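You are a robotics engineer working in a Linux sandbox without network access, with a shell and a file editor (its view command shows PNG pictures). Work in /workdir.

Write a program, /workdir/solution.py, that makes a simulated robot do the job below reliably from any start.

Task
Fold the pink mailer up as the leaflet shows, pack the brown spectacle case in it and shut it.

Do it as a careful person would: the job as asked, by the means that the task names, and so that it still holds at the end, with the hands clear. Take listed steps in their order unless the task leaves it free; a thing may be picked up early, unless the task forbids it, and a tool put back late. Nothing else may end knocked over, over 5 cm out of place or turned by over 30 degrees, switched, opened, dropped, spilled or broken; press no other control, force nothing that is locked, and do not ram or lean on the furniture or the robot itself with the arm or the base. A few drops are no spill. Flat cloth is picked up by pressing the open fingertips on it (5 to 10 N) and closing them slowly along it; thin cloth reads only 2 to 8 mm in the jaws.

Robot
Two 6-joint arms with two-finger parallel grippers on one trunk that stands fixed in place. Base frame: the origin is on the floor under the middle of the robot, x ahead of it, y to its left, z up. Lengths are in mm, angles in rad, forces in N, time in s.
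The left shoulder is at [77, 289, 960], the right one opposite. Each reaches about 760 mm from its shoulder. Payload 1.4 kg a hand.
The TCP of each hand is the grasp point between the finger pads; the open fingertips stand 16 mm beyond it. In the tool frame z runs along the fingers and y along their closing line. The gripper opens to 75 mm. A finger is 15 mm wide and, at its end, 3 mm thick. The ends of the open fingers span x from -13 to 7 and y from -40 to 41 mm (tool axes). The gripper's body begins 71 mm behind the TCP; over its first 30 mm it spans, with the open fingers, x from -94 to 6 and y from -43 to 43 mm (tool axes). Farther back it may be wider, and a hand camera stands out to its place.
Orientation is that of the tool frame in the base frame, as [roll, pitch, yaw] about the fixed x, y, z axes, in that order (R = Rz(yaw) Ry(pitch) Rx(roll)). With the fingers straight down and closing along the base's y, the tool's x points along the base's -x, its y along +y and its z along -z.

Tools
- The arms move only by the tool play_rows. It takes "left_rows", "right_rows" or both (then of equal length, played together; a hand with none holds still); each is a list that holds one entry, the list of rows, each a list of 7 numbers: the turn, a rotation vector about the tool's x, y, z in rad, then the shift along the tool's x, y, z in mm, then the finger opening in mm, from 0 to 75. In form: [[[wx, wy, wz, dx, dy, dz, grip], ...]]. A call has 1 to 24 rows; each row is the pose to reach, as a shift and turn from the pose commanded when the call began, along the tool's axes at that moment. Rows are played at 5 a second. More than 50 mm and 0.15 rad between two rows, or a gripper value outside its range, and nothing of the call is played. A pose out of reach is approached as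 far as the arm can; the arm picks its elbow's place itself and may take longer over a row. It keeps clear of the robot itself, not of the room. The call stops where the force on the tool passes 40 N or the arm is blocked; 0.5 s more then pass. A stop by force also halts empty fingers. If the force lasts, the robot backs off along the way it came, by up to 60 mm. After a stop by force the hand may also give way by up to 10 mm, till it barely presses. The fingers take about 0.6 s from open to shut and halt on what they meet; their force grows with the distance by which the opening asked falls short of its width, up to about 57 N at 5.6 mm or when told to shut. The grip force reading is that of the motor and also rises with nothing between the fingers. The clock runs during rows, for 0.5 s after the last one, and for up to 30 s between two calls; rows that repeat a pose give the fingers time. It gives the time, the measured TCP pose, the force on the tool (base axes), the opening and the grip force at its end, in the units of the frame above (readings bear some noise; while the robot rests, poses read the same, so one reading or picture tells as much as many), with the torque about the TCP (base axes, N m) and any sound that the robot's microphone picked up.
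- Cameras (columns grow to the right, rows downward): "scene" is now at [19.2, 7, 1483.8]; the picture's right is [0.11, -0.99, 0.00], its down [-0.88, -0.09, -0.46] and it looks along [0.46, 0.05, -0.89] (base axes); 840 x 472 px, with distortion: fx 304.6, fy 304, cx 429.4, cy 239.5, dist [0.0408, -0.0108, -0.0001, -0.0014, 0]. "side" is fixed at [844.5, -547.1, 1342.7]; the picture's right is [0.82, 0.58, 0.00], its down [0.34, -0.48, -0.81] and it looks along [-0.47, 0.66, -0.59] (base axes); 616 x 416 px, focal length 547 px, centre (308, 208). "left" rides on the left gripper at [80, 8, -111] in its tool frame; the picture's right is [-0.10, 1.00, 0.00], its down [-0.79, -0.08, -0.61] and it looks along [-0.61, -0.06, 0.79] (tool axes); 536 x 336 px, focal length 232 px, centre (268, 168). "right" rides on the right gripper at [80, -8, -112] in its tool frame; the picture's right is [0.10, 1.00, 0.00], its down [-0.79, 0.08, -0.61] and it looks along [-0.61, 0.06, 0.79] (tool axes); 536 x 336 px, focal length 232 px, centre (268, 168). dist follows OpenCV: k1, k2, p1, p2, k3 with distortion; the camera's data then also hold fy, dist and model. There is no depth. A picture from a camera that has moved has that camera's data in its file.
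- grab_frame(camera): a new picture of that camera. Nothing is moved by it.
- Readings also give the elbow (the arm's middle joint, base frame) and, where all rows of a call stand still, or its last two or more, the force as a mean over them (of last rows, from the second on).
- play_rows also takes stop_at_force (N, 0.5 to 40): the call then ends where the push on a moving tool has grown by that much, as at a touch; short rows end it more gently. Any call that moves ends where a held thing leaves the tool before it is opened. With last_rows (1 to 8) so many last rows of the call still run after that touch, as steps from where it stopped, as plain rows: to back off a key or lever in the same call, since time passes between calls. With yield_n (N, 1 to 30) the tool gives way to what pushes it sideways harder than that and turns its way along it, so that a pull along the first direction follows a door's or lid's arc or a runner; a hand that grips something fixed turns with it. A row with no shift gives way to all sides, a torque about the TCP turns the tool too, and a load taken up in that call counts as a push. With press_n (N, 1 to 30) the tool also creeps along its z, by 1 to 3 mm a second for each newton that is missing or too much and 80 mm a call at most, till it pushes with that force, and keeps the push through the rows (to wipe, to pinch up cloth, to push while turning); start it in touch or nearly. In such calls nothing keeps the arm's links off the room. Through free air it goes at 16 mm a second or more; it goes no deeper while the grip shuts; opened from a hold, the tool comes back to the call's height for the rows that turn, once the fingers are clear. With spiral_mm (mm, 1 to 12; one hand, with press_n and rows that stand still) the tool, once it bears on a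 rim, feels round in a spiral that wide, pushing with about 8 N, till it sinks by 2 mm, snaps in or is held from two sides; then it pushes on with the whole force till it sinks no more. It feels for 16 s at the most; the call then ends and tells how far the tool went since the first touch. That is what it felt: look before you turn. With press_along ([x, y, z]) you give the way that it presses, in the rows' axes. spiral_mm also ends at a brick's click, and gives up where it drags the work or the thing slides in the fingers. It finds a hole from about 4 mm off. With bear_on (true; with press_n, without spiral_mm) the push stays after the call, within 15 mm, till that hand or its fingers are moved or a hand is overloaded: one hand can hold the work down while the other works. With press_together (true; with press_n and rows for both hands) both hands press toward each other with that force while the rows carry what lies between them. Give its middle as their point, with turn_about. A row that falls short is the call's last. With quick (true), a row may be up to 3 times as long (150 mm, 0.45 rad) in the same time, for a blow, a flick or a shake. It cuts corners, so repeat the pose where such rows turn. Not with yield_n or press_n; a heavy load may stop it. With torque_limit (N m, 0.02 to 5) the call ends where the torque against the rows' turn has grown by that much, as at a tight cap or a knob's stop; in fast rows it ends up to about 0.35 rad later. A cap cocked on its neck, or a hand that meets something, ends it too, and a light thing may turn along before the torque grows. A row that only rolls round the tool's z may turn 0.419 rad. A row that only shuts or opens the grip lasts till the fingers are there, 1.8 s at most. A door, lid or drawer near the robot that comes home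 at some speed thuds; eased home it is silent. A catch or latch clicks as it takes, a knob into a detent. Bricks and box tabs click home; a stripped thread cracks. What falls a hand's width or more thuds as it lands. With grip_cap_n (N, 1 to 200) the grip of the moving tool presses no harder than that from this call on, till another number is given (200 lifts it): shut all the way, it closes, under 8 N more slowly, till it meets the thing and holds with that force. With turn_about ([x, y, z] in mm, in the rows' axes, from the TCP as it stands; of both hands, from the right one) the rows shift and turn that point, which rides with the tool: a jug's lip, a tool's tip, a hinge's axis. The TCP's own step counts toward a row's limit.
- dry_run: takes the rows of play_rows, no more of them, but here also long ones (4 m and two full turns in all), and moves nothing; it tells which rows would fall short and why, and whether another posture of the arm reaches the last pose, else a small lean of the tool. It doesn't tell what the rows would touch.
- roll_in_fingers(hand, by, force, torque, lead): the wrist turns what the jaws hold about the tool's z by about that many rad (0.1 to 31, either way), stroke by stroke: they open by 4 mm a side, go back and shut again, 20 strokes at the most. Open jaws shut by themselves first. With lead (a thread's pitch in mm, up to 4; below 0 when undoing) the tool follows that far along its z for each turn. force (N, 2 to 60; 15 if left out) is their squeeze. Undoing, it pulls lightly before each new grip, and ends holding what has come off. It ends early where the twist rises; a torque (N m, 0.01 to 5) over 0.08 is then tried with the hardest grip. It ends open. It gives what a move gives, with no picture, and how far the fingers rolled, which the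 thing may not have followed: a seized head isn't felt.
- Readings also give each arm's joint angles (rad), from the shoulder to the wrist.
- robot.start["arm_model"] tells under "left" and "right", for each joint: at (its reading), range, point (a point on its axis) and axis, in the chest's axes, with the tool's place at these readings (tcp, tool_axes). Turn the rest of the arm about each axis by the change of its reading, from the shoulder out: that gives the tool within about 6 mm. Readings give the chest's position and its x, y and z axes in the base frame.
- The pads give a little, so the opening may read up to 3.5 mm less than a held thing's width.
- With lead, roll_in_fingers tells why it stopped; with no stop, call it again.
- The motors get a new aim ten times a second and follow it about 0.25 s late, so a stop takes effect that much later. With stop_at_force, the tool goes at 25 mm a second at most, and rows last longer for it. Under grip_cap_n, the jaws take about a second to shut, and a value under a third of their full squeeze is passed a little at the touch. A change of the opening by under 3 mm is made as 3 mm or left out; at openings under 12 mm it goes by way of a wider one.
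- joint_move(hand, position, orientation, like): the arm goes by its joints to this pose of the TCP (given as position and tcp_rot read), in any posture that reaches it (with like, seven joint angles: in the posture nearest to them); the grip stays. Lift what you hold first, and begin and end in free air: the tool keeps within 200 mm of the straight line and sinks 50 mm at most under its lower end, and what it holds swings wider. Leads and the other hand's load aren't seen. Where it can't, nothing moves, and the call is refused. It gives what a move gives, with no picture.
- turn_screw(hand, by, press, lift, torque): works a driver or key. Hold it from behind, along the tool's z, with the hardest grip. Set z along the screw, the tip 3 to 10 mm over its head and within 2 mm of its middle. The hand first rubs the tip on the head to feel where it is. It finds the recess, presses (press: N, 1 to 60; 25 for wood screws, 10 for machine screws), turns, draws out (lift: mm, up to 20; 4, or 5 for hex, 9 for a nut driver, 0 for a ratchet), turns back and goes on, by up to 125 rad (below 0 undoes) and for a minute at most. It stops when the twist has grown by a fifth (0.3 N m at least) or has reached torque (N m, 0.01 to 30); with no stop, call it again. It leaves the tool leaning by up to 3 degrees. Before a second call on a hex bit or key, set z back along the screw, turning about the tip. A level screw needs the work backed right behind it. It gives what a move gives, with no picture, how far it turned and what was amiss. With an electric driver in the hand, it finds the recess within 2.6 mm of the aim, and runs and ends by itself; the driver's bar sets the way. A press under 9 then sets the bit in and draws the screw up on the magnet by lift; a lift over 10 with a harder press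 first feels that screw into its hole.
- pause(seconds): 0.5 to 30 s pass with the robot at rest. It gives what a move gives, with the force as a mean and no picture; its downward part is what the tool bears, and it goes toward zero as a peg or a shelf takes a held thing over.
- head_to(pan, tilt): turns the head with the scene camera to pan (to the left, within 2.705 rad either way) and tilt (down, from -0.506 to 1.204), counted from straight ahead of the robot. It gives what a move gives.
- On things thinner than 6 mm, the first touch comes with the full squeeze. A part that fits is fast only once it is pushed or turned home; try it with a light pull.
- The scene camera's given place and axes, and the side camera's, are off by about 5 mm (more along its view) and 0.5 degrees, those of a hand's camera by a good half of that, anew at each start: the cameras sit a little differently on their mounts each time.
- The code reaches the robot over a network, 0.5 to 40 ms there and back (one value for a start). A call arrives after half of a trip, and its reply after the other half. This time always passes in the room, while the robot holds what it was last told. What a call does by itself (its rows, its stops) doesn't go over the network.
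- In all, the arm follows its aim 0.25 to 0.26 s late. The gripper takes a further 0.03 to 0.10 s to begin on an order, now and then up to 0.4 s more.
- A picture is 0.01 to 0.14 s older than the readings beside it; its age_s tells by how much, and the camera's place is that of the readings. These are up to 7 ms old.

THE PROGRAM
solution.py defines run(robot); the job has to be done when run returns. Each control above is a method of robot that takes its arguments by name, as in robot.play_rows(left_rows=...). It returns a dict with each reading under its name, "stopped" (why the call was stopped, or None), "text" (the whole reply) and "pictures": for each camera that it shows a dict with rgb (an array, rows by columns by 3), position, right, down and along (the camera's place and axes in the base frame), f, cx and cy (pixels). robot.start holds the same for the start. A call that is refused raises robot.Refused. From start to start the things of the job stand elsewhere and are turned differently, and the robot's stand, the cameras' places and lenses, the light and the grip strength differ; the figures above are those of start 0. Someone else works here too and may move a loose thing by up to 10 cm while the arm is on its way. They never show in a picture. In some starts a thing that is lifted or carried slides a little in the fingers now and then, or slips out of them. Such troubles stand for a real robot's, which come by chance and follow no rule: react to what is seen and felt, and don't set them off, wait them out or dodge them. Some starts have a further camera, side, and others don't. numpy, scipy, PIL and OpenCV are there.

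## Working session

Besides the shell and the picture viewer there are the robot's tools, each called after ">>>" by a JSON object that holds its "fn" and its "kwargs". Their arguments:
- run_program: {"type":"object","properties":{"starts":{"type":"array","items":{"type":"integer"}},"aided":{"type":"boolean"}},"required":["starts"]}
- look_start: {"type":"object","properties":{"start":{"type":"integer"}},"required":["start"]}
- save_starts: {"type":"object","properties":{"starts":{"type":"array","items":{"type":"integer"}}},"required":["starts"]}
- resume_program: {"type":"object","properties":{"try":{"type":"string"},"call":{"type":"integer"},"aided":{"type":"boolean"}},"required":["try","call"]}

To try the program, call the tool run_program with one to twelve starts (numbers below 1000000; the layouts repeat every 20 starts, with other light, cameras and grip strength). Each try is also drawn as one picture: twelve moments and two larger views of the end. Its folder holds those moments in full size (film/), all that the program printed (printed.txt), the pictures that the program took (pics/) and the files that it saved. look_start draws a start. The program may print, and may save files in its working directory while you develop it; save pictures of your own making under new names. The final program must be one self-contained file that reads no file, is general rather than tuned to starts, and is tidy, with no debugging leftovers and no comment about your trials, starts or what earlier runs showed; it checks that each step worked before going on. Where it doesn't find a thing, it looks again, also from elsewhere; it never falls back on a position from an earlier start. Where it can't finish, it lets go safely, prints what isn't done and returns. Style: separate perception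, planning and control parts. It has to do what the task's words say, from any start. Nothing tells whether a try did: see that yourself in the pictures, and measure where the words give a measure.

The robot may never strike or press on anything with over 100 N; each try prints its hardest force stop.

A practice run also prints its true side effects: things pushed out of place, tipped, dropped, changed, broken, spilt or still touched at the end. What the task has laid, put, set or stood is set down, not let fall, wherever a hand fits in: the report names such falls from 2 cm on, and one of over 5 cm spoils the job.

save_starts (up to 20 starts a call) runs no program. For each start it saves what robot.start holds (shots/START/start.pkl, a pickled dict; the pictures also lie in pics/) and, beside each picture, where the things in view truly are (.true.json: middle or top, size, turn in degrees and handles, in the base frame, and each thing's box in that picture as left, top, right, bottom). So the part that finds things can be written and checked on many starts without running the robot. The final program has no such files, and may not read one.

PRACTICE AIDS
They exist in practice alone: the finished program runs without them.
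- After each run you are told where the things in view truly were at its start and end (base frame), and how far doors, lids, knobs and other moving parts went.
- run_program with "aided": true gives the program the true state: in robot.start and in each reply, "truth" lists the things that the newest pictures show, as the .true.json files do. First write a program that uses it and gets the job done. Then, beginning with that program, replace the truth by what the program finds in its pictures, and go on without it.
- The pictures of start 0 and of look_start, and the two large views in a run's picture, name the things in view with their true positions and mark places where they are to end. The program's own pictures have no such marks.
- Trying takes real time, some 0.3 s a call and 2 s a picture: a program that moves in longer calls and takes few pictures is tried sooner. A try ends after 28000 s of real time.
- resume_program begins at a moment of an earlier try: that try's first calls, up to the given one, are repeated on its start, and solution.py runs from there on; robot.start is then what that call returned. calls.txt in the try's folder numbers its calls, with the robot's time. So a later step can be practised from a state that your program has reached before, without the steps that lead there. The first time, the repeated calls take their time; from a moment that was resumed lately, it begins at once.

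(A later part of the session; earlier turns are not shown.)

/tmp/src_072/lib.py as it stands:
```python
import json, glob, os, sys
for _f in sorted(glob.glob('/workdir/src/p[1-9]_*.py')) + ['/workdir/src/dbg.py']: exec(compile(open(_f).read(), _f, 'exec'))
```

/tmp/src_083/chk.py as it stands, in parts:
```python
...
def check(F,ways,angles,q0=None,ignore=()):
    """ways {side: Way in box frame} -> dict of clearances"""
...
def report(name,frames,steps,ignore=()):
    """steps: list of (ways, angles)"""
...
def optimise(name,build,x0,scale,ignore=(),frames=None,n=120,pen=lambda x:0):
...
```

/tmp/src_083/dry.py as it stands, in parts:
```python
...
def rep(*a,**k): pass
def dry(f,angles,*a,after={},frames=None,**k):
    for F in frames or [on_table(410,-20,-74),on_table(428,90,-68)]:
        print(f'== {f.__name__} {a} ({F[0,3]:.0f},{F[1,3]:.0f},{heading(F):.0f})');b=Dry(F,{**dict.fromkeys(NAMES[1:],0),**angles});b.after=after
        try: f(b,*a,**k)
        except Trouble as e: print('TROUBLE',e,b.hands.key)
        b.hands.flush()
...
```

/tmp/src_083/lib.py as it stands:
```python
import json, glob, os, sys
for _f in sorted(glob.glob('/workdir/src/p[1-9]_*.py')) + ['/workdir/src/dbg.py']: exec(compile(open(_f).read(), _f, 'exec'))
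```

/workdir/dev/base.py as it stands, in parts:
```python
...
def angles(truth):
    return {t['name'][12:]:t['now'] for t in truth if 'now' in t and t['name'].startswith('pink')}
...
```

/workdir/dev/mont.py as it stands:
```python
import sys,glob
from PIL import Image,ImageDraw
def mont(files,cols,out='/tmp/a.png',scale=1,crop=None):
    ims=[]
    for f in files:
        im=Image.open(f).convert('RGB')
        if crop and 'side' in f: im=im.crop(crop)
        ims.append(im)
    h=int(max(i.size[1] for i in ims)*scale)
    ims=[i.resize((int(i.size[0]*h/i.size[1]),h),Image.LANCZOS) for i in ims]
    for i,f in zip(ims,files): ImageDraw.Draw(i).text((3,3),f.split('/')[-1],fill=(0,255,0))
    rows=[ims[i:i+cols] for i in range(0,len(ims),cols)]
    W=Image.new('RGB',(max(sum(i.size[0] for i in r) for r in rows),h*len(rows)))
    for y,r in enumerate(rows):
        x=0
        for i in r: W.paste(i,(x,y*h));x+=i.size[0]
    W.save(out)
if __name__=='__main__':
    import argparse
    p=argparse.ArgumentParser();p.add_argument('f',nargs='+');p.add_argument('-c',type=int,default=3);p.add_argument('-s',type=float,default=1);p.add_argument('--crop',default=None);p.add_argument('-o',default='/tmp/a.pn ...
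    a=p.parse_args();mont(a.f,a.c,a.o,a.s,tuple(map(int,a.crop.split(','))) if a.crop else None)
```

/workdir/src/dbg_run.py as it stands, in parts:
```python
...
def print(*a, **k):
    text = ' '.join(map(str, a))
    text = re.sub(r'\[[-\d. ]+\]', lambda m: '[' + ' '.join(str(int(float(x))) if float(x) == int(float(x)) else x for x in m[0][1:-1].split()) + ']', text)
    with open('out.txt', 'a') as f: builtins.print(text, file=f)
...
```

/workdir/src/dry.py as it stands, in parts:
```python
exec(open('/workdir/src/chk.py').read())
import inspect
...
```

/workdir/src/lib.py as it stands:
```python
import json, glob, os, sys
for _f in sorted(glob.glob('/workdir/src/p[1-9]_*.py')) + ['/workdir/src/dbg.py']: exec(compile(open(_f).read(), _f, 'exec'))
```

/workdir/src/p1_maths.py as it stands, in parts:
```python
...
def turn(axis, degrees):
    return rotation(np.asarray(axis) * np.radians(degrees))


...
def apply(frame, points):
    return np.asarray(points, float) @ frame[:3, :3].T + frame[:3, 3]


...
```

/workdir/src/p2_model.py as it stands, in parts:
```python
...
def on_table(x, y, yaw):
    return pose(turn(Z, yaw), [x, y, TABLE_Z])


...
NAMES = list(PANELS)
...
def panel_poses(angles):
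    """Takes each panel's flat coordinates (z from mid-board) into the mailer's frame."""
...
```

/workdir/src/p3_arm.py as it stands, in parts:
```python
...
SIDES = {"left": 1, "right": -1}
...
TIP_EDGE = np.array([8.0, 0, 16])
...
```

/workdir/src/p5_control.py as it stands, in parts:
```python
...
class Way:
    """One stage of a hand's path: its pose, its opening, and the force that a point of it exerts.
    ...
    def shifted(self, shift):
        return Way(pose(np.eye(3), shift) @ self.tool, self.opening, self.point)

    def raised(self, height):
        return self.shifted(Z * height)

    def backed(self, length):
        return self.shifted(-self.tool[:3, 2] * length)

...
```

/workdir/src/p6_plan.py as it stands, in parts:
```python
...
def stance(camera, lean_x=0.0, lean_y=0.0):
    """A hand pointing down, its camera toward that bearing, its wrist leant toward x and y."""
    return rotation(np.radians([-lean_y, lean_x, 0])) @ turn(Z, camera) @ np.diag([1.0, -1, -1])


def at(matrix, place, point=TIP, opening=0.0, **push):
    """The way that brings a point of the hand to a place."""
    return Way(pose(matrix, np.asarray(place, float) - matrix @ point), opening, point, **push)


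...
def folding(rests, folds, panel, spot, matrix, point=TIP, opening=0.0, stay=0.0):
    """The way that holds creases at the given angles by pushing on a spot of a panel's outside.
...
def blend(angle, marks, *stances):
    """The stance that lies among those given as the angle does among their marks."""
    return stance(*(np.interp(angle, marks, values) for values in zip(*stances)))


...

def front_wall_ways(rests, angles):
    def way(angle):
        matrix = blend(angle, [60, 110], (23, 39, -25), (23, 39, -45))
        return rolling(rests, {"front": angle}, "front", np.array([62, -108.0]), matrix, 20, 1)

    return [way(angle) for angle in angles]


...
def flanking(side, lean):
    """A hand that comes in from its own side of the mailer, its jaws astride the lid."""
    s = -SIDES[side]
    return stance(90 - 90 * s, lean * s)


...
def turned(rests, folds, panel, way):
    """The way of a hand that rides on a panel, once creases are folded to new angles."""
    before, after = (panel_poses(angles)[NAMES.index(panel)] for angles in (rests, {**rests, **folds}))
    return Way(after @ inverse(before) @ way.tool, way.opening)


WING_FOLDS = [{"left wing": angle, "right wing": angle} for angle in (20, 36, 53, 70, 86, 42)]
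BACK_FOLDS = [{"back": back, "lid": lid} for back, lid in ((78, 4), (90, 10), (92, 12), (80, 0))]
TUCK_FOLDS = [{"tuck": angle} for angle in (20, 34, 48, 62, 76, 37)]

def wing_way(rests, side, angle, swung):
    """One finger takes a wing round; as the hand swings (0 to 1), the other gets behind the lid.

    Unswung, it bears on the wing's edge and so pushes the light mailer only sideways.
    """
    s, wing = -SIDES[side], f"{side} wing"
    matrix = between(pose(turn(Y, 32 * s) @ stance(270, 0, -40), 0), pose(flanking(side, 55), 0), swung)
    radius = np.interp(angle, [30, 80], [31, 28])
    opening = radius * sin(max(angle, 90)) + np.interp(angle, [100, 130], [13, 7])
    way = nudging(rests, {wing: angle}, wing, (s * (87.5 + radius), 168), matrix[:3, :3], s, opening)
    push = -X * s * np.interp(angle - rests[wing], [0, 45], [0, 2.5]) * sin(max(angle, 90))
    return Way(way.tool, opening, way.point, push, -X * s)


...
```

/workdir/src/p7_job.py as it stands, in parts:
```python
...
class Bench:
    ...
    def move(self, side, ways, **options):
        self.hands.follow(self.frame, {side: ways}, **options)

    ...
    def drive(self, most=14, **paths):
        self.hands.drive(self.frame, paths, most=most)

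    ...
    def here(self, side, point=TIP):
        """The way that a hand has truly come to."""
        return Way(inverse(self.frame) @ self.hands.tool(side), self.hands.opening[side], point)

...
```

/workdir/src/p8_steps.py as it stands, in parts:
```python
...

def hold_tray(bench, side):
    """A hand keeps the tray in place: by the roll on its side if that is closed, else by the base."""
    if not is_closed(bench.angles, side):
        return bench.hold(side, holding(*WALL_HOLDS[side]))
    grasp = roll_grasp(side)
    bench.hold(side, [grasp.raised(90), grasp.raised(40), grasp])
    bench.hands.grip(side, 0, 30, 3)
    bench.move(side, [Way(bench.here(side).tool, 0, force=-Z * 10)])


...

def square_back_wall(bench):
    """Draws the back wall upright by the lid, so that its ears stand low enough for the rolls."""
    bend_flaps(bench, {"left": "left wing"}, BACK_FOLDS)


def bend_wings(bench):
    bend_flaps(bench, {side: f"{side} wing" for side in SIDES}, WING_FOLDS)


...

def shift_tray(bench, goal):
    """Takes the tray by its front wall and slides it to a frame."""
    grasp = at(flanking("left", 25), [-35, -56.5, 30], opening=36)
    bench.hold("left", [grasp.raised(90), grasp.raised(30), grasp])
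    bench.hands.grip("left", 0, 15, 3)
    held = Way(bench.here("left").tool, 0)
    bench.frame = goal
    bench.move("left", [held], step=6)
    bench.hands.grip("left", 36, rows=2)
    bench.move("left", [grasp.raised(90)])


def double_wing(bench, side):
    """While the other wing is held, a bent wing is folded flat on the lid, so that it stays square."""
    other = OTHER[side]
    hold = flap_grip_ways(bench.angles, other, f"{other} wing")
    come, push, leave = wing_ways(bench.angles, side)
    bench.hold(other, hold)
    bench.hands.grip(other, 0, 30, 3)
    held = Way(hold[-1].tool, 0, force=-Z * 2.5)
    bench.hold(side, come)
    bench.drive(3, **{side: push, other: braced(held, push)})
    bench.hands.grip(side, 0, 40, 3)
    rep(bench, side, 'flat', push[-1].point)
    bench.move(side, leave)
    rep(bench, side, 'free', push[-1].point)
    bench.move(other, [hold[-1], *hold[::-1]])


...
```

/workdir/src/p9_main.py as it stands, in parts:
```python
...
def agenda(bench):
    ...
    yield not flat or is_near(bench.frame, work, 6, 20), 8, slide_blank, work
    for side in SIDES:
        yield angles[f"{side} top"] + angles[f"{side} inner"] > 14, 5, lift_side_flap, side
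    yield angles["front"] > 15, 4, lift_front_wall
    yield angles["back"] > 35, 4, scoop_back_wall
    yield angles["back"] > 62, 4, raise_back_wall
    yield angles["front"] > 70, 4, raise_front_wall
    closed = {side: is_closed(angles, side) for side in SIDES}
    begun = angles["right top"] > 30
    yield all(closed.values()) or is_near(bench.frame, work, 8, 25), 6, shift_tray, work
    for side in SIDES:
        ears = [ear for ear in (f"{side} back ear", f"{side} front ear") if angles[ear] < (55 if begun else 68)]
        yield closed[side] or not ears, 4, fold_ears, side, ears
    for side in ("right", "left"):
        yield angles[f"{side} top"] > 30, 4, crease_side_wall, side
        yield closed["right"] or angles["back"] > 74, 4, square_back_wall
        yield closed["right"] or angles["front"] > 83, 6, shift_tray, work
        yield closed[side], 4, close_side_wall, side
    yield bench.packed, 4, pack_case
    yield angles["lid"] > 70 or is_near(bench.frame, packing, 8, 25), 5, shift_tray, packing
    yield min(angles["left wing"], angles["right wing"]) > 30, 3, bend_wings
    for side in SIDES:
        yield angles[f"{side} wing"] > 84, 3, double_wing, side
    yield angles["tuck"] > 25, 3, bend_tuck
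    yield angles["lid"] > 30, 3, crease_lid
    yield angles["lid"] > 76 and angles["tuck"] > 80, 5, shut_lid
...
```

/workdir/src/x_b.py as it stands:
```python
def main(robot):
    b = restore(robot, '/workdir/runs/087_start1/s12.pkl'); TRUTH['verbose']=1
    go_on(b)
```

>>> {"fn": "resume_program", "kwargs": {"try": "087_start1", "call": 346, "aided": true}}

```text
start 1: the program ran to its end; ended at 600 s after 36 calls; force stops 0; side effects: none; picture: runs/089_start1/film.png
truly, at the start (base frame, mm): pink mailer middle [473.0, 84.0, 741.0], turned -68.0 degrees; brown spectacle case middle [722.0, -31.0, 756.0], turned -129.0 degrees; pink mailer inside top [477.0, 85.0, 743.0], turned -68.0 degrees; pink mailer left front ear middle [354.0, 165.0, 741.0], turned to -0.0 degrees (shut 90.0, open 0.0); pink mailer left outer wall middle [428.0, 199.0, 741.0], turned to -0.0 degrees (shut 90.0, open 0.0); pink mailer left wall top middle [417.0, 226.0, 741.0], turned to 0.0 degrees (shut 90.0, open 0.0); pink mailer left inner wall middle [407.0, 252.0, 741.0], turned to 0.0 degrees (shut 90.0, open 0.0); pink mailer front wall middle [397.0, 54.0, 741.0], turned to 0.0 degrees (shut 90.0, open 0.0); pink mailer left back ear middle [505.0, 225.0, 741.0], turned to 0.0 degrees (shut 90.0, open 0.0); pink mailer right front ear middle [442.0, -57.0, 741.0], turned to -0.0 degrees (shut 90.0, open 0.0); pink mailer back wall middle [550.0, 114.0, 741.0], turned to -0.0 degrees (shut 90.0, open 0.0); pink mailer left lid wing middle [587.0, 242.0, 741.0], turned to 0.0 degrees (shut 90.0, open 0.0); pink mailer right outer wall middle [519.0, -31.0, 741.0], turned to -0.0 degrees (shut 90.0, open 0.0); pink mailer right wall top middle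 [529.0, -58.0, 741.0], turned to 0.0 degrees (shut 90.0, open 0.0); pink mailer right inner wall middle [540.0, -85.0, 741.0], turned to 0.0 degrees (shut 90.0, open 0.0); pink mailer lid middle [624.0, 144.0, 741.0], turned to -0.0 degrees (shut 90.0, open 0.0)
truly, at the end (base frame, mm): pink mailer middle [417.0, 82.0, 741.0], turned -71.0 degrees; brown spectacle case middle [616.0, -179.0, 756.0], turned -168.0 degrees; pink mailer inside top [421.0, 83.0, 743.0], turned -71.0 degrees; pink mailer right inner wall middle [466.0, -60.0, 795.0], turned to 5.1 degrees (shut 90.0, open 0.0); pink mailer right wall top middle [465.0, -56.0, 767.0], turned to 50.6 degrees (shut 90.0, open 0.0); pink mailer right front ear middle [412.0, -23.0, 771.0], turned to 85.4 degrees (shut 90.0, open 0.0); pink mailer left lid wing middle [475.0, 213.0, 841.0], turned to -2.1 degrees (shut 90.0, open 0.0); pink mailer right lid wing middle [543.0, 14.0, 841.0], turned to 1.2 degrees (shut 90.0, open 0.0); pink mailer right outer wall middle [457.0, -33.0, 752.0], turned to 25.3 degrees (shut 90.0, open 0.0); pink mailer left front ear middle [349.0, 158.0, 771.0], turned to 90.1 degrees (shut 90.0, open 0.0); pink mailer right back ear middle [490.0, 2.0, 773.0], turned to 80.3 degrees (shut 90.0, open 0.0); pink mailer left back ear middle [425.0, 189.0, 773.0], turned to 81.9 degrees (shut 90.0, open 0.0); pink mailer left inner wall middle [358.0, 251.0, 751.0], turned to 20.5 degrees (shut 90.0, open 0.0); pink mailer left wall top middle [367.0, 226.0, 742.0], turned to 0.8 degrees (shut 90.0, open 0.0); pink mailer tuck flap middle [536.0, 123.0, 911.0], turned to 0.1 degrees (shut 90.0, open 0.0); pink mailer left outer wall middle [376.0, 199.0, 742.0], turned to 0.2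 degrees (shut 90.0, open 0.0)
truly, parts that move: pink mailer left front ear turns from 90 (shut) to 0 (open) degrees: -0 at the start, -73.5 to 172 on the way, 90.1 at the end; pink mailer left outer wall turns from 90 (shut) to 0 (open) degrees: -0 at the start, -0 to 1.1 on the way, 0.2 at the end; pink mailer left wall top turns from 90 (shut) to 0 (open) degrees: 0 at the start, 0 to 1.1 on the way, 0.8 at the end; pink mailer left inner wall turns from 90 (shut) to 0 (open) degrees: 0 at the start, 0 to 21 on the way, 20.5 at the end; pink mailer front wall turns from 90 (shut) to 0 (open) degrees: 0 at the start, 0 to 159.5 on the way, 75.2 at the end; pink mailer left back ear turns from 90 (shut) to 0 (open) degrees: 0 at the start, -23.3 to 158.1 on the way, 81.9 at the end; pink mailer right front ear turns from 90 (shut) to 0 (open) degrees: -0 at the start, -73.5 to 160.2 on the way, 85.4 at the end; pink mailer back wall turns from 90 (shut) to 0 (open) degrees: -0 at the start, -0 to 144.9 on the way, 67.6 at the end
```

```bash
cd /workdir; ./brief 089
```

```text
=== /workdir/runs/089_start1
    square_back_wall: the left hand can't reach its place
13@355 square_back_wall 1 422,81,-70 [0 1 0] front=74 back=68 LI=20 LFE=90 LBE=82 RO=25 RT=51 RI=5 RFE=85 RBE=80 
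    square_back_wall: the left hand can't reach its place
14@364 square_back_wall 2 422,82,-70 [0 -1 0]  
    square_back_wall: the left hand can't reach its place
15@373 square_back_wall 3 423,81,-70 [0 1 0]  
    square_back_wall: the left hand can't reach its place
16@382 square_back_wall 4 422,82,-70 [0 -1 -1]  
    TROUBLE square_back_wall doesn't succeed
```

```bash
cd /workdir/src; cat > /tmp/k1.py <<'E'
exec(open('/workdir/src/chk.py').read())
A={**dict.fromkeys(NAMES[1:],0),'front':75,'back':68,'left inner':20,'left front ear':90,'left back ear':82,'right outer':25,'right top':51,'right inner':5,'right front ear':85,'right back ear':80}
def grip(rests,side,lean,share,spot=(110,165)):
    s=-SIDES[side];flap=f'{side} wing'
    slope=(90-rests['back']-rests['lid'])*share
    m=turn(X,-slope)@flanking(side,lean)
    way=at(m,apply(panel_poses({**rests,flap:0})[NAMES.index(flap)],[spot[0]*s,spot[1],0]),opening=40)
    return [way.backed(l) for l in (85,45,0)]
frames=[on_table(410,-20,-74),on_table(428,90,-68),on_table(423,82,-70)]
for side in('left','right'):
  for lean in (42,52,62,72):
    for share in (1,):
        g=grip(A,side,lean,share)
        steps=[({side:w},A) for w in g]+[({side:turned(A,f,f'{side} wing',g[-1])},{**A,**f}) for f in ({'back':80},{'back':95},{'back':102})]
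        report(f'{side} {lean} {share}',frames,steps,(f'{side} wing',))
E
python3 /tmp/k1.py; grep -n "square_back" -A12 ../runs/087_start1/out.txt | head -40
```

```text
== left 42 1
  (410,-20,-74) llim=9@0
  (428,90,-68) llim=-11@0
  (423,82,-70) llim=-19@0
== left 52 1
  (410,-20,-74) llim=20@0
  (428,90,-68) llim=4@0
  (423,82,-70) llim=2@0
== left 62 1
  (410,-20,-74) llim=21@0
  (428,90,-68) llim=7@0
  (423,82,-70) llim=6@0
== left 72 1
  (410,-20,-74) llim=12@0 lleaf=13@0
  (428,90,-68) llim=6@0
  (423,82,-70) llim=4@0
== right 42 1
  (410,-20,-74) rlim=-310@5 rtab=-87@4 r:right outer=-5@4 r:right top=-4@4 r:right inner=-2@4
  (428,90,-68) rlim=-126@0
  (423,82,-70) rlim=-121@0
== right 52 1
  (410,-20,-74) rlim=-286@4 rtab=-83@4
  (428,90,-68) rlim=-126@0
  (423,82,-70) rlim=-119@0
== right 62 1
  (410,-20,-74) rlim=-261@4 rtab=-80@4
  (428,90,-68) rlim=-107@0
  (423,82,-70) rlim=-280@4 rtab=-80@4
== right 72 1
  (410,-20,-74) rlim=-192@0
  (428,90,-68) rlim=-242@5 rtab=-80@5
  (423,82,-70) rlim=-245@4 rtab=-80@4
118:>> square_back_wall 1
119:  ~~ box [4, 10, 24] call 350 square_back_wall | bend_flaps(bench, {"left": "left wing"}, BACK_FOLDS)
120-bend    l tip [-108 67 104] err [2 -9 -4] rot 3 f [0 2 2] w2/32N box [4 10 28] LW=-7 back=90 lid=11
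121:  ~~ box [2, -9, -5] call 353 square_back_wall | bend_flaps(bench, {"left": "left wing"}, BACK_FOLDS)
122-bend    l tip [-113 39 100] err [-3 -8 -10] rot 3 f [2 2 0] w2/32N box [5 2 20] lid=28
123-bend    l tip [-114 35 98] err [-4 -7 -10] rot 3 f [1 3 1] w2/32N box [5 2 20] lid=31
124:  ~~ box [-6, -1, 6] call 357 square_back_wall | bend_flaps(bench, {"left": "left wing"}, BACK_FOLDS)
125-bend    l tip [-108 74 107] err [2 -2 -1] rot 1 f [0 -2 0] w2/32N box [-1 1 25] LO=1 LW=-2 back=87 lid=13
126-free    l tip [-158 69 144] err [0 -1 0] rot 0 f [1 0 -1] w40/0N box [-1 1 25] back=83
127-LOOK13 call 365 t582 at 446,88,-71 moved [0 2 25] vs [0 1 -1] 0.79 front=75 back=83 lid=12 LI=20 LFE=90 LBE=82 LW=-2 RO=18 RT=51 RI=5 RFE=85 RBE=80
128->> shift_tray 2
129-  ~~ box [0, -1, -21] call 370 shift_tray | bench.move("left", [held], step=6)
130-LOOK14 call 377 t600 at 425,82,-70 moved [0 3 -1] vs [1 0 -2] 0.75 front=86 back=80 lid=12 LI=20 LFE=90 LBE=82 LW=-2 RO=18 RT=51 RI=5 RFE=85 RBE=80
131->> close_side_wall right 1
132-  r [133 2 23] err [-4 2 3] F2-1 box [-1 0 3] RO=37
133-  r [129 1 29] err [1 1 -3] F2-0 box [-1 0 3] RO=46
134-  r [117 1 38] err [3 1 -3] F2+1 box [-1 0 3] back=79 RO=64 RBE=82
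135-  r [100 0 42] err [0 0 -2] F2+1 box [-1 0 3] RFE=89 RO=89 RBE=90
136-  r [102 0 45] err [2 0 -2] F1+0 box [-1 0 3] RO=85 RBE=88 RI=7
```

```bash
cd /workdir/src; cat > /tmp/k2.py <<'E'
exec(open('/workdir/src/chk.py').read())
A={**dict.fromkeys(NAMES[1:],0),'front':90,'back':66,'left inner':20,'left front ear':90,'left back ear':82,'right outer':25,'right top':51,'right inner':5,'right front ear':85,'right back ear':80}
frames=[on_table(410,-20,-74),on_table(428,90,-68)]
def build(x):
    steps=[]
    hold=at(flanking('right',x[4]),[x[5],-56.5,30],opening=3)
    for a in (60,76,92):
        m=turn(X,(a-90)*x[6]/100)@stance(x[0],x[1],x[2])
        w=folding(A,{'back':a},'back',(x[3],100),m,TIP_EDGE).shifted([0,3,0])
        steps.append(({'left':w,'right':hold},{**A,'back':a}))
    return steps
for x0 in ([268,-50,10,-77,20,30,50],[200,-50,10,-77,20,30,50],[240,-60,10,-77,20,30,20]):
    optimise('sq',build,x0,[12,6,6,4,6,10,20],('back','front'),frames,n=70,pen=lambda x:max(-84-x[3],0)*2)
E
time python3 /tmp/k2.py
```

```text
== sq [279, -37, 15, -77, 20, 17, 47] -10
  (410,-20,-74) llim=18@0 lleaf=5@0 ltab=7@0 l:lid=3@0 l:left back ear=4@0 l:left wing=1@0
  (428,90,-68) llim=12@0 ltab=7@0 l:lid=3@0 l:left back ear=4@0 l:left wing=1@0
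== sq [217, -66, 13, -84, 21, 27, 81] -19
  (410,-20,-74) llim=11@0 lleaf=-13@0 ltab=5@2 l:lid=1@0 l:left inner=2@2 l:left back ear=3@2 l:left wing=-2@0 r:right inner=7@0
  (428,90,-68) llim=12@0 lleaf=7@0 ltab=5@2 l:lid=1@0 l:left inner=2@2 l:left back ear=3@2 l:left wing=-2@0 r:right inner=7@0
== sq [256, -50, 13, -63, 18, 71, 72] -16
  (410,-20,-74) lleaf=-7@0 ltab=-1@0 l:lid=1@0 l:left wing=-2@0
  (428,90,-68) llim=12@0 lleaf=13@0 ltab=-1@0 l:lid=1@0 l:left wing=-2@0
real	0m14.666s
user	0m13.616s
sys	0m1.236s
```

```bash
cd /workdir/src; python3 - <<'E'
import re
p='p6_plan.py'; s=open(p).read()
s=s.replace('''def front_wall_ways(''','''def squaring_ways(rests):
    """The left hand comes in behind the back wall and pushes it upright."""
    ways = [folding(rests, {"back": angle}, "back", (-77, 100), blend(angle, [60, 95], (277, -40, 26), (274, -44, 8)),
                    TIP_EDGE) for angle in np.linspace(rests["back"] - 8, 96, 5)]
    behind = ways[0].shifted([0, 8, 0])
    return [behind.shifted([-90, -20, 80]), behind.shifted([-70, 0, 25]), behind], ways


def front_grasp(side):
    return at(flanking(side, 23), [-33 * SIDES[side], -56.5, 30], opening=36)


def front_wall_ways(''')
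s=s.replace('''BACK_FOLDS = [{"back": back, "lid": lid} for back, lid in ((78, 4), (90, 10), (92, 12), (80, 0))]
''','')
open(p,'w').write(s)
p='p8_steps.py'; s=open(p).read()
a=s.index('def square_back_wall'); b=s.index('def bend_wings')
s=s[:a]+s[b:]
s=s.replace('''def hold_tray(bench, side):''','''def take_front_wall(bench, side):
    grasp = front_grasp(side)
    bench.hold(side, [grasp.raised(90), grasp.raised(30), grasp])
    bench.hands.grip(side, 0, 15, 3)


def leave_front_wall(bench, side):
    bench.hands.grip(side, front_grasp(side).opening, rows=2)
    bench.move(side, [front_grasp(side).raised(90)])


def shift_tray(bench, goal):
    """Takes the tray by its front wall and slides it to a frame."""
    take_front_wall(bench, "left")
    held = Way(bench.here("left").tool, 0)
    bench.frame = goal
    bench.move("left", [held], step=6)
    leave_front_wall(bench, "left")


def square_walls(bench):
    """Sets front and back wall upright against each other, so that their ears stand low enough for the rolls."""
    come, push = squaring_ways(bench.angles)
    take_front_wall(bench, "right")
    bench.hold("left", come)
    bench.drive(2, left=push)
    rep(bench, 'left', 'end', TIP_EDGE)
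    bench.move("left", [push[2].shifted([0, 8, 0]), *come[::-1]])
    leave_front_wall(bench, "right")


def hold_tray(bench, side):''')
a=s.index('def shift_tray(bench, goal):\n    """Takes the tray by its front wall and slides it to a frame."""\n    grasp'); b=s.index('def double_wing')
s=s[:a]+s[b:]
open(p,'w').write(s)
p='p9_main.py'; s=open(p).read()
s=s.replace('''        yield angles[f"{side} top"] > 30, 4, crease_side_wall, side
        yield closed["right"] or angles["back"] > 74, 4, square_back_wall
        yield closed["right"] or angles["front"] > 83, 6, shift_tray, work
''','''        yield angles[f"{side} top"] > 30, 4, crease_side_wall, side
        yield closed["right"] or angles["back"] > 74 and angles["front"] > 82, 4, square_walls
''')
open(p,'w').write(s)
E
./mk x_b.py; cat > /tmp/g3.py <<'E'
exec(open('/workdir/src/dry.py').read())
A={'front':75,'back':68,'left inner':20,'left front ear':90,'left back ear':82,'right outer':25,'right top':51,'right inner':5,'right front ear':85,'right back ear':80}
dry(square_walls,A)
E
python3 /tmp/g3.py
```

```text
== square_walls () (410,-20,-74)
  take_front_wall:193 n32 llim=6@1 rlim=7@15 r:front=3@30 r:RI=6@32
  take_front_wall:194 n3 r:front=0@1 r:RI=6@1
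  square_walls:215 n31 llim=10@1 lleaf=-19@25 ltab=10@31 l:LW=6@31
  square_walls:216 n10 lleaf=6@1 ltab=10@2 l:back=-5@9 l:lid=-6@10 l:LBE=-3@10 l:LW=-18@10
  square_walls:218 n17 llim=11@17 lleaf=-22@11 l:back=-4@1 l:lid=-5@1 l:LBE=-1@1 l:LW=-18@1
  leave_front_wall:198 n2 r:front=3@1 r:RI=6@1
  leave_front_wall:199 n8 r:front=3@1
== square_walls () (428,90,-68)
  take_front_wall:193 n22 llim=8@1 r:front=3@21 r:RI=6@22
  take_front_wall:194 n3 r:front=0@1 r:RI=6@1
  square_walls:215 n31 llim=1@18 lleaf=9@25 ltab=10@31 l:LW=6@31
  square_walls:216 n10 ltab=10@2 l:back=-5@9 l:lid=-6@10 l:LBE=-3@10 l:LW=-18@10
  square_walls:218 n17 llim=1@17 lleaf=7@11 l:back=-4@1 l:lid=-5@1 l:LBE=-1@1 l:LW=-18@1
  leave_front_wall:198 n2 r:front=3@1 r:RI=6@1
  leave_front_wall:199 n8 r:front=3@1
```

>>> {"fn": "resume_program", "kwargs": {"try": "087_start1", "call": 346, "aided": true}}

```text
start 1: the program ran to its end; ended at 840 s after 191 calls; force stops 1, the hardest at 41 N; side effects: none; picture: runs/090_start1/film.png
truly, at the start (base frame, mm): pink mailer middle [473.0, 84.0, 741.0], turned -68.0 degrees; brown spectacle case middle [722.0, -31.0, 756.0], turned -129.0 degrees; pink mailer inside top [477.0, 85.0, 743.0], turned -68.0 degrees; pink mailer left front ear middle [354.0, 165.0, 741.0], turned to -0.0 degrees (shut 90.0, open 0.0); pink mailer left outer wall middle [428.0, 199.0, 741.0], turned to -0.0 degrees (shut 90.0, open 0.0); pink mailer left wall top middle [417.0, 226.0, 741.0], turned to 0.0 degrees (shut 90.0, open 0.0); pink mailer left inner wall middle [407.0, 252.0, 741.0], turned to 0.0 degrees (shut 90.0, open 0.0); pink mailer front wall middle [397.0, 54.0, 741.0], turned to 0.0 degrees (shut 90.0, open 0.0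); pink mailer left back ear middle [505.0, 225.0, 741.0], turned to 0.0 degrees (shut 90.0, open 0.0); pink mailer right front ear middle [442.0, -57.0, 741.0], turned to -0.0 degrees (shut 90.0, open 0.0); pink mailer back wall middle [550.0, 114.0, 741.0], turned to -0.0 degrees (shut 90.0, open 0.0); pink mailer left lid wing middle [587.0, 242.0, 741.0], turned to 0.0 degrees (shut 90.0, open 0.0); pink mailer right outer wall middle [519.0, -31.0, 741.0], turned to -0.0 degrees (shut 90.0, open 0.0); pink mailer right wall top middle [529.0, -58.0, 741.0], turned to 0.0 degrees (shut 90.0, open 0.0); pink mailer right inner wall middle [540.0, -85.0, 741.0], turned to 0.0 degrees (shut 90.0, open 0.0); pink mailer lid middle [624.0, 144.0, 741.0], turned to -0.0 degrees (shut 90.0, open 0.0)
truly, at the end (base frame, mm): pink mailer middle [404.0, 47.0, 798.0], turned -110.0 degrees; brown spectacle case middle [616.0, -179.0, 756.0], turned -168.0 degrees; pink mailer inside top [405.0, 46.0, 794.0], turned -110.0 degrees; pink mailer right wall top middle [419.0, -60.0, 799.0], turned to 84.0 degrees (shut 90.0, open 0.0); pink mailer right outer wall middle [394.0, -54.0, 798.0], turned to 89.5 degrees (shut 90.0, open 0.0); pink mailer front wall middle [426.0, 39.0, 856.0], turned to 88.0 degrees (shut 90.0, open 0.0); pink mailer right lid wing middle [469.0, -89.0, 742.0], turned to 1.1 degrees (shut 90.0, open 0.0); pink mailer left front ear middle [459.0, 128.0, 831.0], turned to 89.9 degrees (shut 90.0, open 0.0); pink mailer left outer wall middle [460.0, 151.0, 799.0], turned to 43.4 degrees (shut 90.0, open 0.0); pink mailer left wall top middle [486.0, 163.0, 799.0], turned to 4.6 degrees (shut 90.0, open 0.0); pink mailer lid middle [504.0, 10.0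, 742.0], turned to 0.5 degrees (shut 90.0, open 0.0); pink mailer back wall middle [429.0, 38.0, 742.0], turned to 89.0 degrees (shut 90.0, open 0.0); pink mailer left inner wall middle [514.0, 168.0, 799.0], turned to 14.2 degrees (shut 90.0, open 0.0); pink mailer left back ear middle [461.0, 130.0, 766.0], turned to 84.8 degrees (shut 90.0, open 0.0); pink mailer tuck flap middle [576.0, -16.0, 743.0], turned to 0.3 degrees (shut 90.0, open 0.0); pink mailer left lid wing middle [542.0, 109.0, 742.0], turned to -0.9 degrees (shut 90.0, open 0.0)
truly, parts that move: pink mailer left front ear turns from 90 (shut) to 0 (open) degrees: -0 at the start, -0 to 90.5 on the way, 89.9 at the end; pink mailer left outer wall turns from 90 (shut) to 0 (open) degrees: -0 at the start, -0 to 90.5 on the way, 43.4 at the end; pink mailer left wall top turns from 90 (shut) to 0 (open) degrees: 0 at the start, 0 to 9.7 on the way, 4.6 at the end; pink mailer left inner wall turns from 90 (shut) to 0 (open) degrees: 0 at the start, -1 to 30.9 on the way, 14.2 at the end; pink mailer front wall turns from 90 (shut) to 0 (open) degrees: 0 at the start, 0 to 90.5 on the way, 88 at the end; pink mailer left back ear turns from 90 (shut) to 0 (open) degrees: 0 at the start, 0 to 90.2 on the way, 84.8 at the end; pink mailer right front ear turns from 90 (shut) to 0 (open) degrees: -0 at the start, -0 to 90 on the way, 89.5 at the end; pink mailer back wall turns from 90 (shut) to 0 (open) degrees: -0 at the start, -0 to 89 on the way, 89 at the end
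```

```bash
cd /workdir; ./brief 090; grep -A14 -m1 "square_walls" runs/090*/out.txt
```

```text
=== /workdir/runs/090_start1
    square_walls: the left hand can't reach its place
13@358 square_walls 1 421,79,-70 [1 2 -2] front=83 back=68 LI=20 LFE=90 LBE=82 RO=25 RT=51 RI=5 RFE=85 RBE=80 
    ~~ box [2, 0, -6] call 362 square_walls | take_front_wall(bench, "right")
    square_walls: the left hand can't reach its place
14@370 square_walls 2 416,79,-69 [1 -1 -5]  
    ~~ box [0, 0, -5] call 374 square_walls | take_front_wall(bench, "right")
15@390 square_walls 3 408,76,-68 [1 0 -8] back=81 
    !! t666 ['heard: click, click']
16@435 close_side_wall right 1 410,76,-68 [1 1 1] back=87 RO=89 RT=85 RI=94 RFE=90 RBE=90 
    !! t707 ['stopped in row 1 (left hand): the held thing left the tool; ']
    !! t714 ['stopped in row 2 (left hand): the force on the tool passed its limit at 41 N (the readings are from after the stop); ']
    ~~ box [-1, 4, 3] call 457 crease_side_wall | bench.move(side, [w], step=5, grip=0)
    crease_side_wall: stopped in row 2 (left hand): the force on the tool passed its limit at 41 N (the readings are from after the stop); 
    ~~ box [-5, 40, -112] call 461 look | self.withdraw(*SIDES)
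17@465 crease_side_wall left 1 335,-1,-74 [-6 43 -99] LI=14 LO=45 LT=5 
    ~~ box [-28, -25, 74] call 470 shift_tray | bench.move("left", [held], step=6)
    ~~ box [-6, -8, 14] call 471 shift_tray | leave_front_wall(bench, "left")
18@477 shift_tray 1 409,44,-111 [-41 33 -29]  
19@489 shift_tray 2 414,46,-113 [-43 33 -24]  
20@501 shift_tray 3 414,45,-113 [-43 34 -24]  
21@513 shift_tray 4 415,45,-113 [-43 34 -23]  
22@525 shift_tray 5 414,45,-113 [-43 34 -24]  
23@537 shift_tray 6 414,45,-113 [-43 33 -24]  
    TROUBLE shift_tray doesn't succeed
>> square_walls 1
square_walls: the left hand can't reach its place
LOOK13 call 358 t576 at 421,79,-70 moved [1 2 -2] vs [0 0 -2] 0.85 front=83 back=68 LI=20 LFE=90 LBE=82 LW=-2 RO=25 RT=51 RI=5 RFE=85 RBE=80
>> square_walls 2
  ~~ box [2, 0, -6] call 362 square_walls | take_front_wall(bench, "right")
square_walls: the left hand can't reach its place
LOOK14 call 370 t593 at 416,79,-69 moved [1 -1 -5] vs [0 1 -2] 0.84 front=85 back=68 LI=20 LFE=90 LBE=82 LW=-2 RO=25 RT=51 RI=5 RFE=85 RBE=80
>> square_walls 3
  ~~ box [0, 0, -5] call 374 square_walls | take_front_wall(bench, "right")
  l [-78 81 33] err [-1 2 -6] F1+1 box [0 -1 -3] front=89
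  l [-77 67 41] err [0 -6 -1] F0-0 box [0 -1 -3] 
  l [-77 63 43] err [0 -4 0] F1-1 box [0 -1 -4] back=75
  l [-77 55 43] err [0 -5 -2] F2-2 box [0 0 -5] back=83
  l [-77 49 43] err [0 -4 -1] F3-3 box [0 -1 -6] back=89
end     l tip [-77 49 43] err [0 -4 -1] rot 1 f [1 4 -1] w0/40N box [0 -1 -6] front=90 back=89
```

```bash
cd /workdir; grep -A32 -m1 "crease_side_wall left" runs/090*/out.txt | cut -c1-170; ls runs/090_start1/pics | tail -60 | tr '\n' ' '; ls runs/090_start1/film
```

```text
>> crease_side_wall left 1
  l [-194 0 9] err [2 0 2] F1+0 box [-1 -1 1] front=88 RI=96
  l [-167 0 9] err [5 0 3] F4-0 box [-1 0 2] LI=30 LT=5 LO=5
  l [-159 0 13] err [3 0 2] F2-0 box [-1 0 2] LO=10
  l [-154 1 18] err [-1 1 -1] F4-1 box [-1 1 2] LT=6 LO=16
  l [-147 -1 23] err [-3 -1 -2] F4-1 box [-1 1 2] LI=27 LO=27
  l [-142 -1 25] err [-3 -1 -2] F4-1 box [-1 1 2] LI=23 LT=4 LO=35
  l [-140 -2 25] err [-1 -2 -2] F2-1 box [-1 1 2] LI=22 LT=3 LO=36
  !! t707 ['stopped in row 1 (left hand): the held thing left the tool; the commanded pose is now the measured one']
  l [-130 0 31] err [9 0 4] F2-1 box [-1 2 3] LI=13 LT=7 LO=47 LBE=84
clamp   l tip [-126 1 35] err [13 1 8] rot 4 f [-1 -1 4] w3/45N box [-2 1 4] LI=-1 LT=6 LO=54 LBE=85 front=88 back=88 RT=85 RI=96
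crease  l tip [-121 4 39] err [24 4 16] rot 6 f [-4 -6 16] w3/44N box [-2 2 5] LO=65
crease  l tip [-116 3 38] err [31 3 23] rot 7 f [-4 -11 26] w3/44N box [-2 2 5] LO=75
crease  l tip [-107 3 40] err [42 3 32] rot 8 f [-2 -14 33] w3/44N box [-2 2 5] LT=6 LO=86
  !! t714 ['stopped in row 2 (left hand): the force on the tool passed its limit at 41 N (the readings are from after the stop); the commanded pose is now the measured on
  ~~ box [-1, 4, 3] call 457 crease_side_wall | bench.move(side, [w], step=5, grip=0)
crease_side_wall: stopped in row 2 (left hand): the force on the tool passed its limit at 41 N (the readings are from after the stop); the commanded pose is now the measu
  ~~ box [-5, 40, -112] call 461 look | self.withdraw(*SIDES)
LOOK17 call 465 t721 at 335,-1,-74 moved [-6 43 -99] vs [1 3 9] 0.12 front=88 back=88 LO=45 LT=5 LI=14 LFE=90 LBE=84 LW=-2 RO=90 RT=84 RI=95 RFE=90 RBE=90
>> shift_tray 1
  ~~ box [-28, -25, 74] call 470 shift_tray | bench.move("left", [held], step=6)
  ~~ box [-6, -8, 14] call 471 shift_tray | leave_front_wall(bench, "left")
LOOK18 call 477 t742 at 409,44,-111 moved [-41 33 -29] vs [-2 2 3] 0.14 front=88 back=89 LO=44 LT=5 LI=14 LFE=90 LBE=85 RO=90 RT=84 RI=95 RFE=90 RBE=90
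>> shift_tray 2
LOOK19 call 489 t761 at 414,46,-113 moved [-43 33 -24] vs [-3 1 4] 0.14 front=88 back=89 LO=43 LT=5 LI=14 LFE=90 LBE=85 RO=90 RT=84 RI=95 RFE=90 RBE=90
>> shift_tray 3
LOOK20 call 501 t781 at 414,45,-113 moved [-43 34 -24] vs [-3 2 4] 0.13 front=88 back=89 LO=43 LT=5 LI=14 LFE=90 LBE=85 RO=90 RT=84 RI=95 RFE=90 RBE=90
>> shift_tray 4
LOOK21 call 513 t801 at 415,45,-113 moved [-43 34 -23] vs [-3 2 5] 0.12 front=88 back=89 LO=43 LT=5 LI=14 LFE=90 LBE=85 RO=90 RT=84 RI=95 RFE=90 RBE=90
>> shift_tray 5
LOOK22 call 525 t820 at 414,45,-113 moved [-43 34 -24] vs [-3 2 4] 0.13 front=88 back=89 LO=43 LT=5 LI=14 LFE=90 LBE=85 RO=90 RT=84 RI=95 RFE=90 RBE=90
>> shift_tray 6
LOOK23 call 537 t840 at 414,45,-113 moved [-43 33 -24] vs [-3 1 4] 0.14 front=88 back=89 LO=43 LT=5 LI=14 LFE=90 LBE=85 RO=90 RT=84 RI=95 RFE=90 RBE=90
486_side.json 486_side.png 504_side.json 504_side.png 514_left.json 514_left.png 515_right.json 515_right.png 516_scene.json 516_scene.png 517_side.json 517_side.png 526_left.json 526_left.png 527_right.json 527_right.png 528_scene.json 528_scene.png 529_side.json 529_side.png 538_left.json 538_left.png 539_right.json 539_right.png 540_scene.json 540_scene.png 541_side.json 541_side.png 550_left.json 550_left.png 551_right.json 551_right.png 552_scene.json 552_scene.png 553_side.json 553_side.png 562_left.json 562_left.png 563_right.json 563_right.png 564_scene.json 564_scene.png 565_side.json 565_side.png 574_left.json 574_left.png 575_right.json 575_right.png 576_scene.json 576_scene.png 577_side.json 577_side.png 586_left.json 586_left.png 587_right.json 587_right.png 588_scene.json 588_scene.png 589_side.json 589_side.png 00_561s.png
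01_576s.png
02_626s.png
03_626s.png
04_660s.png
05_717s.png
06_721s.png
07_762s.png
08_781s.png
09_801s.png
10_840s.png
11_840s.png
```

```bash
cd /workdir; for f in $(grep -l "^clamp   [lr] tip \[ *-\?1[2-5]" runs/0[5-9]*/out.txt runs/0[5-9]*/printed.txt 2>/dev/null); do echo $f; grep -B2 -A4 "^clamp   [lr] tip \[ *-\?1[2-5]" $f | cut -c1-130 | head -24; done | tail -120
```

```text
runs/087_start1/out.txt
  r [141 1 26] err [2 1 -1] F2-1 box [-1 0 1] RO=36 RT=4 RI=24
  r [137 1 29] err [-2 1 2] F2-1 box [-1 0 1] RO=39 RT=12 RI=14
clamp   r tip [137 1 29] err [-2 1 2] rot 1 f [3 -1 4] w3/48N box [-1 0 1] RFE=85 RO=39 RT=24 RI=-0
crease  r tip [140 2 30] err [-5 2 7] rot 2 f [0 -1 4] w3/49N box [-1 0 1] RT=35
crease  r tip [147 1 21] err [-1 1 5] rot 1 f [2 -2 6] w3/51N box [-1 0 1] RO=26 RT=67 RI=-5
crease  r tip [150 1 9] err [2 1 1] rot 0 f [1 -3 4] w3/47N box [-1 0 1] RO=8 RT=93 RI=-2
crease  r tip [150 1 3] err [1 1 -1] rot 0 f [2 -2 6] w2/47N box [-1 0 1] RO=0 RT=105 RI=3
runs/090_start1/out.txt
  !! t707 ['stopped in row 1 (left hand): the held thing left the tool; the commanded pose is now the measured one']
  l [-130 0 31] err [9 0 4] F2-1 box [-1 2 3] LI=13 LT=7 LO=47 LBE=84
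clamp   l tip [-126 1 35] err [13 1 8] rot 4 f [-1 -1 4] w3/45N box [-2 1 4] LI=-1 LT=6 LO=54 LBE=85 front=88 back=88 RT=85 RI=96
crease  l tip [-121 4 39] err [24 4 16] rot 6 f [-4 -6 16] w3/44N box [-2 2 5] LO=65
crease  l tip [-116 3 38] err [31 3 23] rot 7 f [-4 -11 26] w3/44N box [-2 2 5] LO=75
crease  l tip [-107 3 40] err [42 3 32] rot 8 f [-2 -14 33] w3/44N box [-2 2 5] LT=6 LO=86
  !! t714 ['stopped in row 2 (left hand): the force on the tool passed its limit at 41 N (the readings are from after the stop); t
```

```bash
cd /workdir; sed -n 450,466p runs/090_start1/calls.txt | cut -c1-160; ls runs/090_start1/pics | grep png | head -40 | tr '\n' ' '; python3 dev/mont.py runs/090_start1/film/05_717s.png runs/090_start1/film/06_721s.png runs/090_start1/film/07_762s.png runs/090_start1/film/08_781s.png -c 2 -s 1
```

```text
450 706.6 s play_rows
451 707.6 s play_rows
452 709.3 s play_rows
453 709.4 s grab_frame
454 710.7 s play_rows
455 711.7 s play_rows
456 712.6 s play_rows
457 713.8 s play_rows
458 716.0 s play_rows
459 716.8 s joint_move
460 717.6 s joint_move
461 720.7 s play_rows
462 720.8 s grab_frame
463 720.8 s grab_frame
464 720.9 s grab_frame
465 720.9 s grab_frame
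466 724.0 s play_rows
395_side.png 404_left.png 405_right.png 406_scene.png 407_side.png 416_left.png 417_right.png 418_scene.png 419_side.png 431_side.png 437_left.png 438_right.png 439_scene.png 440_side.png 459_side.png 462_side.png 470_side.png 483_left.png 484_right.png 485_scene.png 486_side.png 504_side.png 514_left.png 515_right.png 516_scene.png 517_side.png 526_left.png 527_right.png 528_scene.png 529_side.png 538_left.png 539_right.png 540_scene.png 541_side.png 550_left.png 551_right.png 552_scene.png 553_side.png 562_left.png 563_right.png 
```

View /tmp/a.png

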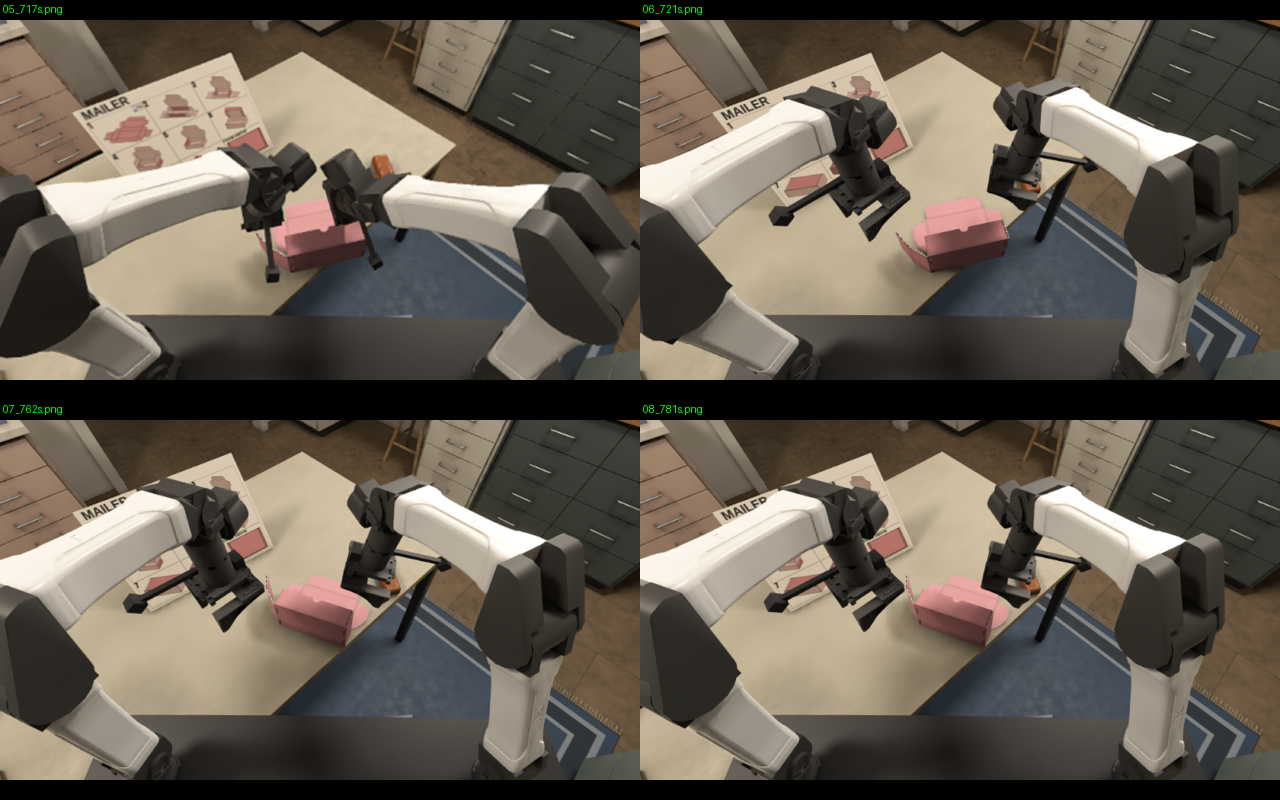

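```bash
cd /workdir/src; cat > /tmp/k3.py <<'E'
exec(open('/workdir/src/chk.py').read())
A={**dict.fromkeys(NAMES[1:],0),'front':90,'back':66,'left inner':20,'left front ear':90,'left back ear':82,'right outer':25,'right top':51,'right inner':5,'right front ear':85,'right back ear':80}
frames=[on_table(415,-20,-74),on_table(432,92,-66),on_table(432,85,-76)]
for st in [(277,-40,26),(275,-42,16),(270,-45,14),(262,-45,14),(255,-45,14),(270,-52,14),(285,-45,14)]:
    w=folding(A,{'back':58},'back',(-77,100),stance(*st),TIP_EDGE).shifted([0,8,0])
    for sh in ([0,0,0],[-65,0,15],[-80,-30,70],[-70,-60,70]):
        print(st,sh,[{k:round(v) for k,v in check(F,{'left':w.shifted(sh)},A)[0].items() if v<15} for F in frames])
E
python3 /tmp/k3.py
```

```text
(277, -40, 26) [0, 0, 0] [{'lleaf': -2, 'ltab': 9, 'l:left wing': 6}, {'llim': 14, 'ltab': 9, 'l:left wing': 6}, {'llim': -60, 'ltab': 9, 'l:left wing': 6}]
(277, -40, 26) [-65, 0, 15] [{'llim': 14, 'lleaf': -29}, {'llim': 9, 'lleaf': 6}, {'llim': -83, 'lleaf': -4}]
(277, -40, 26) [-80, -30, 70] [{'llim': 14, 'lleaf': 13}, {'llim': 8}, {'llim': -87, 'lleaf': 8}]
(277, -40, 26) [-70, -60, 70] [{}, {}, {'llim': -5}]
(275, -42, 16) [0, 0, 0] [{'l:lid': 3, 'l:left wing': 1}, {'l:lid': 3, 'l:left wing': 1}, {'l:lid': 3, 'l:left wing': 1}]
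(275, -42, 16) [-65, 0, 15] [{'lleaf': -4}, {}, {'llim': 8, 'lleaf': 6}]
(275, -42, 16) [-80, -30, 70] [{}, {}, {'llim': 8}]
(275, -42, 16) [-70, -60, 70] [{}, {}, {}]
(270, -45, 14) [0, 0, 0] [{'l:lid': 5, 'l:left wing': -5}, {'l:lid': 5, 'l:left wing': -5}, {'l:lid': 5, 'l:left wing': -5}]
(270, -45, 14) [-65, 0, 15] [{'lleaf': -1}, {}, {'llim': 13, 'lleaf': 8}]
(270, -45, 14) [-80, -30, 70] [{}, {}, {'llim': 11}]
(270, -45, 14) [-70, -60, 70] [{}, {}, {}]
(262, -45, 14) [0, 0, 0] [{'l:lid': 4, 'l:left wing': -9}, {'l:lid': 4, 'l:left wing': -9}, {'l:lid': 4, 'l:left wing': -9}]
(262, -45, 14) [-65, 0, 15] [{'lleaf': 3}, {}, {'llim': 13, 'lleaf': 13}]
(262, -45, 14) [-80, -30, 70] [{}, {}, {'llim': 11}]
(262, -45, 14) [-70, -60, 70] [{}, {}, {}]
(255, -45, 14) [0, 0, 0] [{'l:lid': 3, 'l:left wing': -11}, {'l:lid': 3, 'l:left wing': -11}, {'l:lid': 3, 'l:left wing': -11}]
(255, -45, 14) [-65, 0, 15] [{'lleaf': 9}, {}, {'llim': 13}]
(255, -45, 14) [-80, -30, 70] [{}, {}, {'llim': 11}]
(255, -45, 14) [-70, -60, 70] [{}, {}, {}]
(270, -52, 14) [0, 0, 0] [{'lleaf': 13, 'l:lid': 8, 'l:left wing': -3}, {'l:lid': 8, 'l:left wing': -3}, {'l:lid': 8, 'l:left wing': -3}]
(270, -52, 14) [-65, 0, 15] [{'lleaf': -14}, {}, {'llim': 11, 'lleaf': -6}]
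(270, -52, 14) [-80, -30, 70] [{}, {}, {'llim': 10}]
(270, -52, 14) [-70, -60, 70] [{}, {}, {}]
(285, -45, 14) [0, 0, 0] [{'l:left wing': 5}, {'l:left wing': 5}, {'l:left wing': 5}]
(285, -45, 14) [-65, 0, 15] [{'lleaf': -8}, {}, {'llim': 14, 'lleaf': 1}]
(285, -45, 14) [-80, -30, 70] [{}, {}, {'llim': 12}]
(285, -45, 14) [-70, -60, 70] [{}, {}, {}]
```

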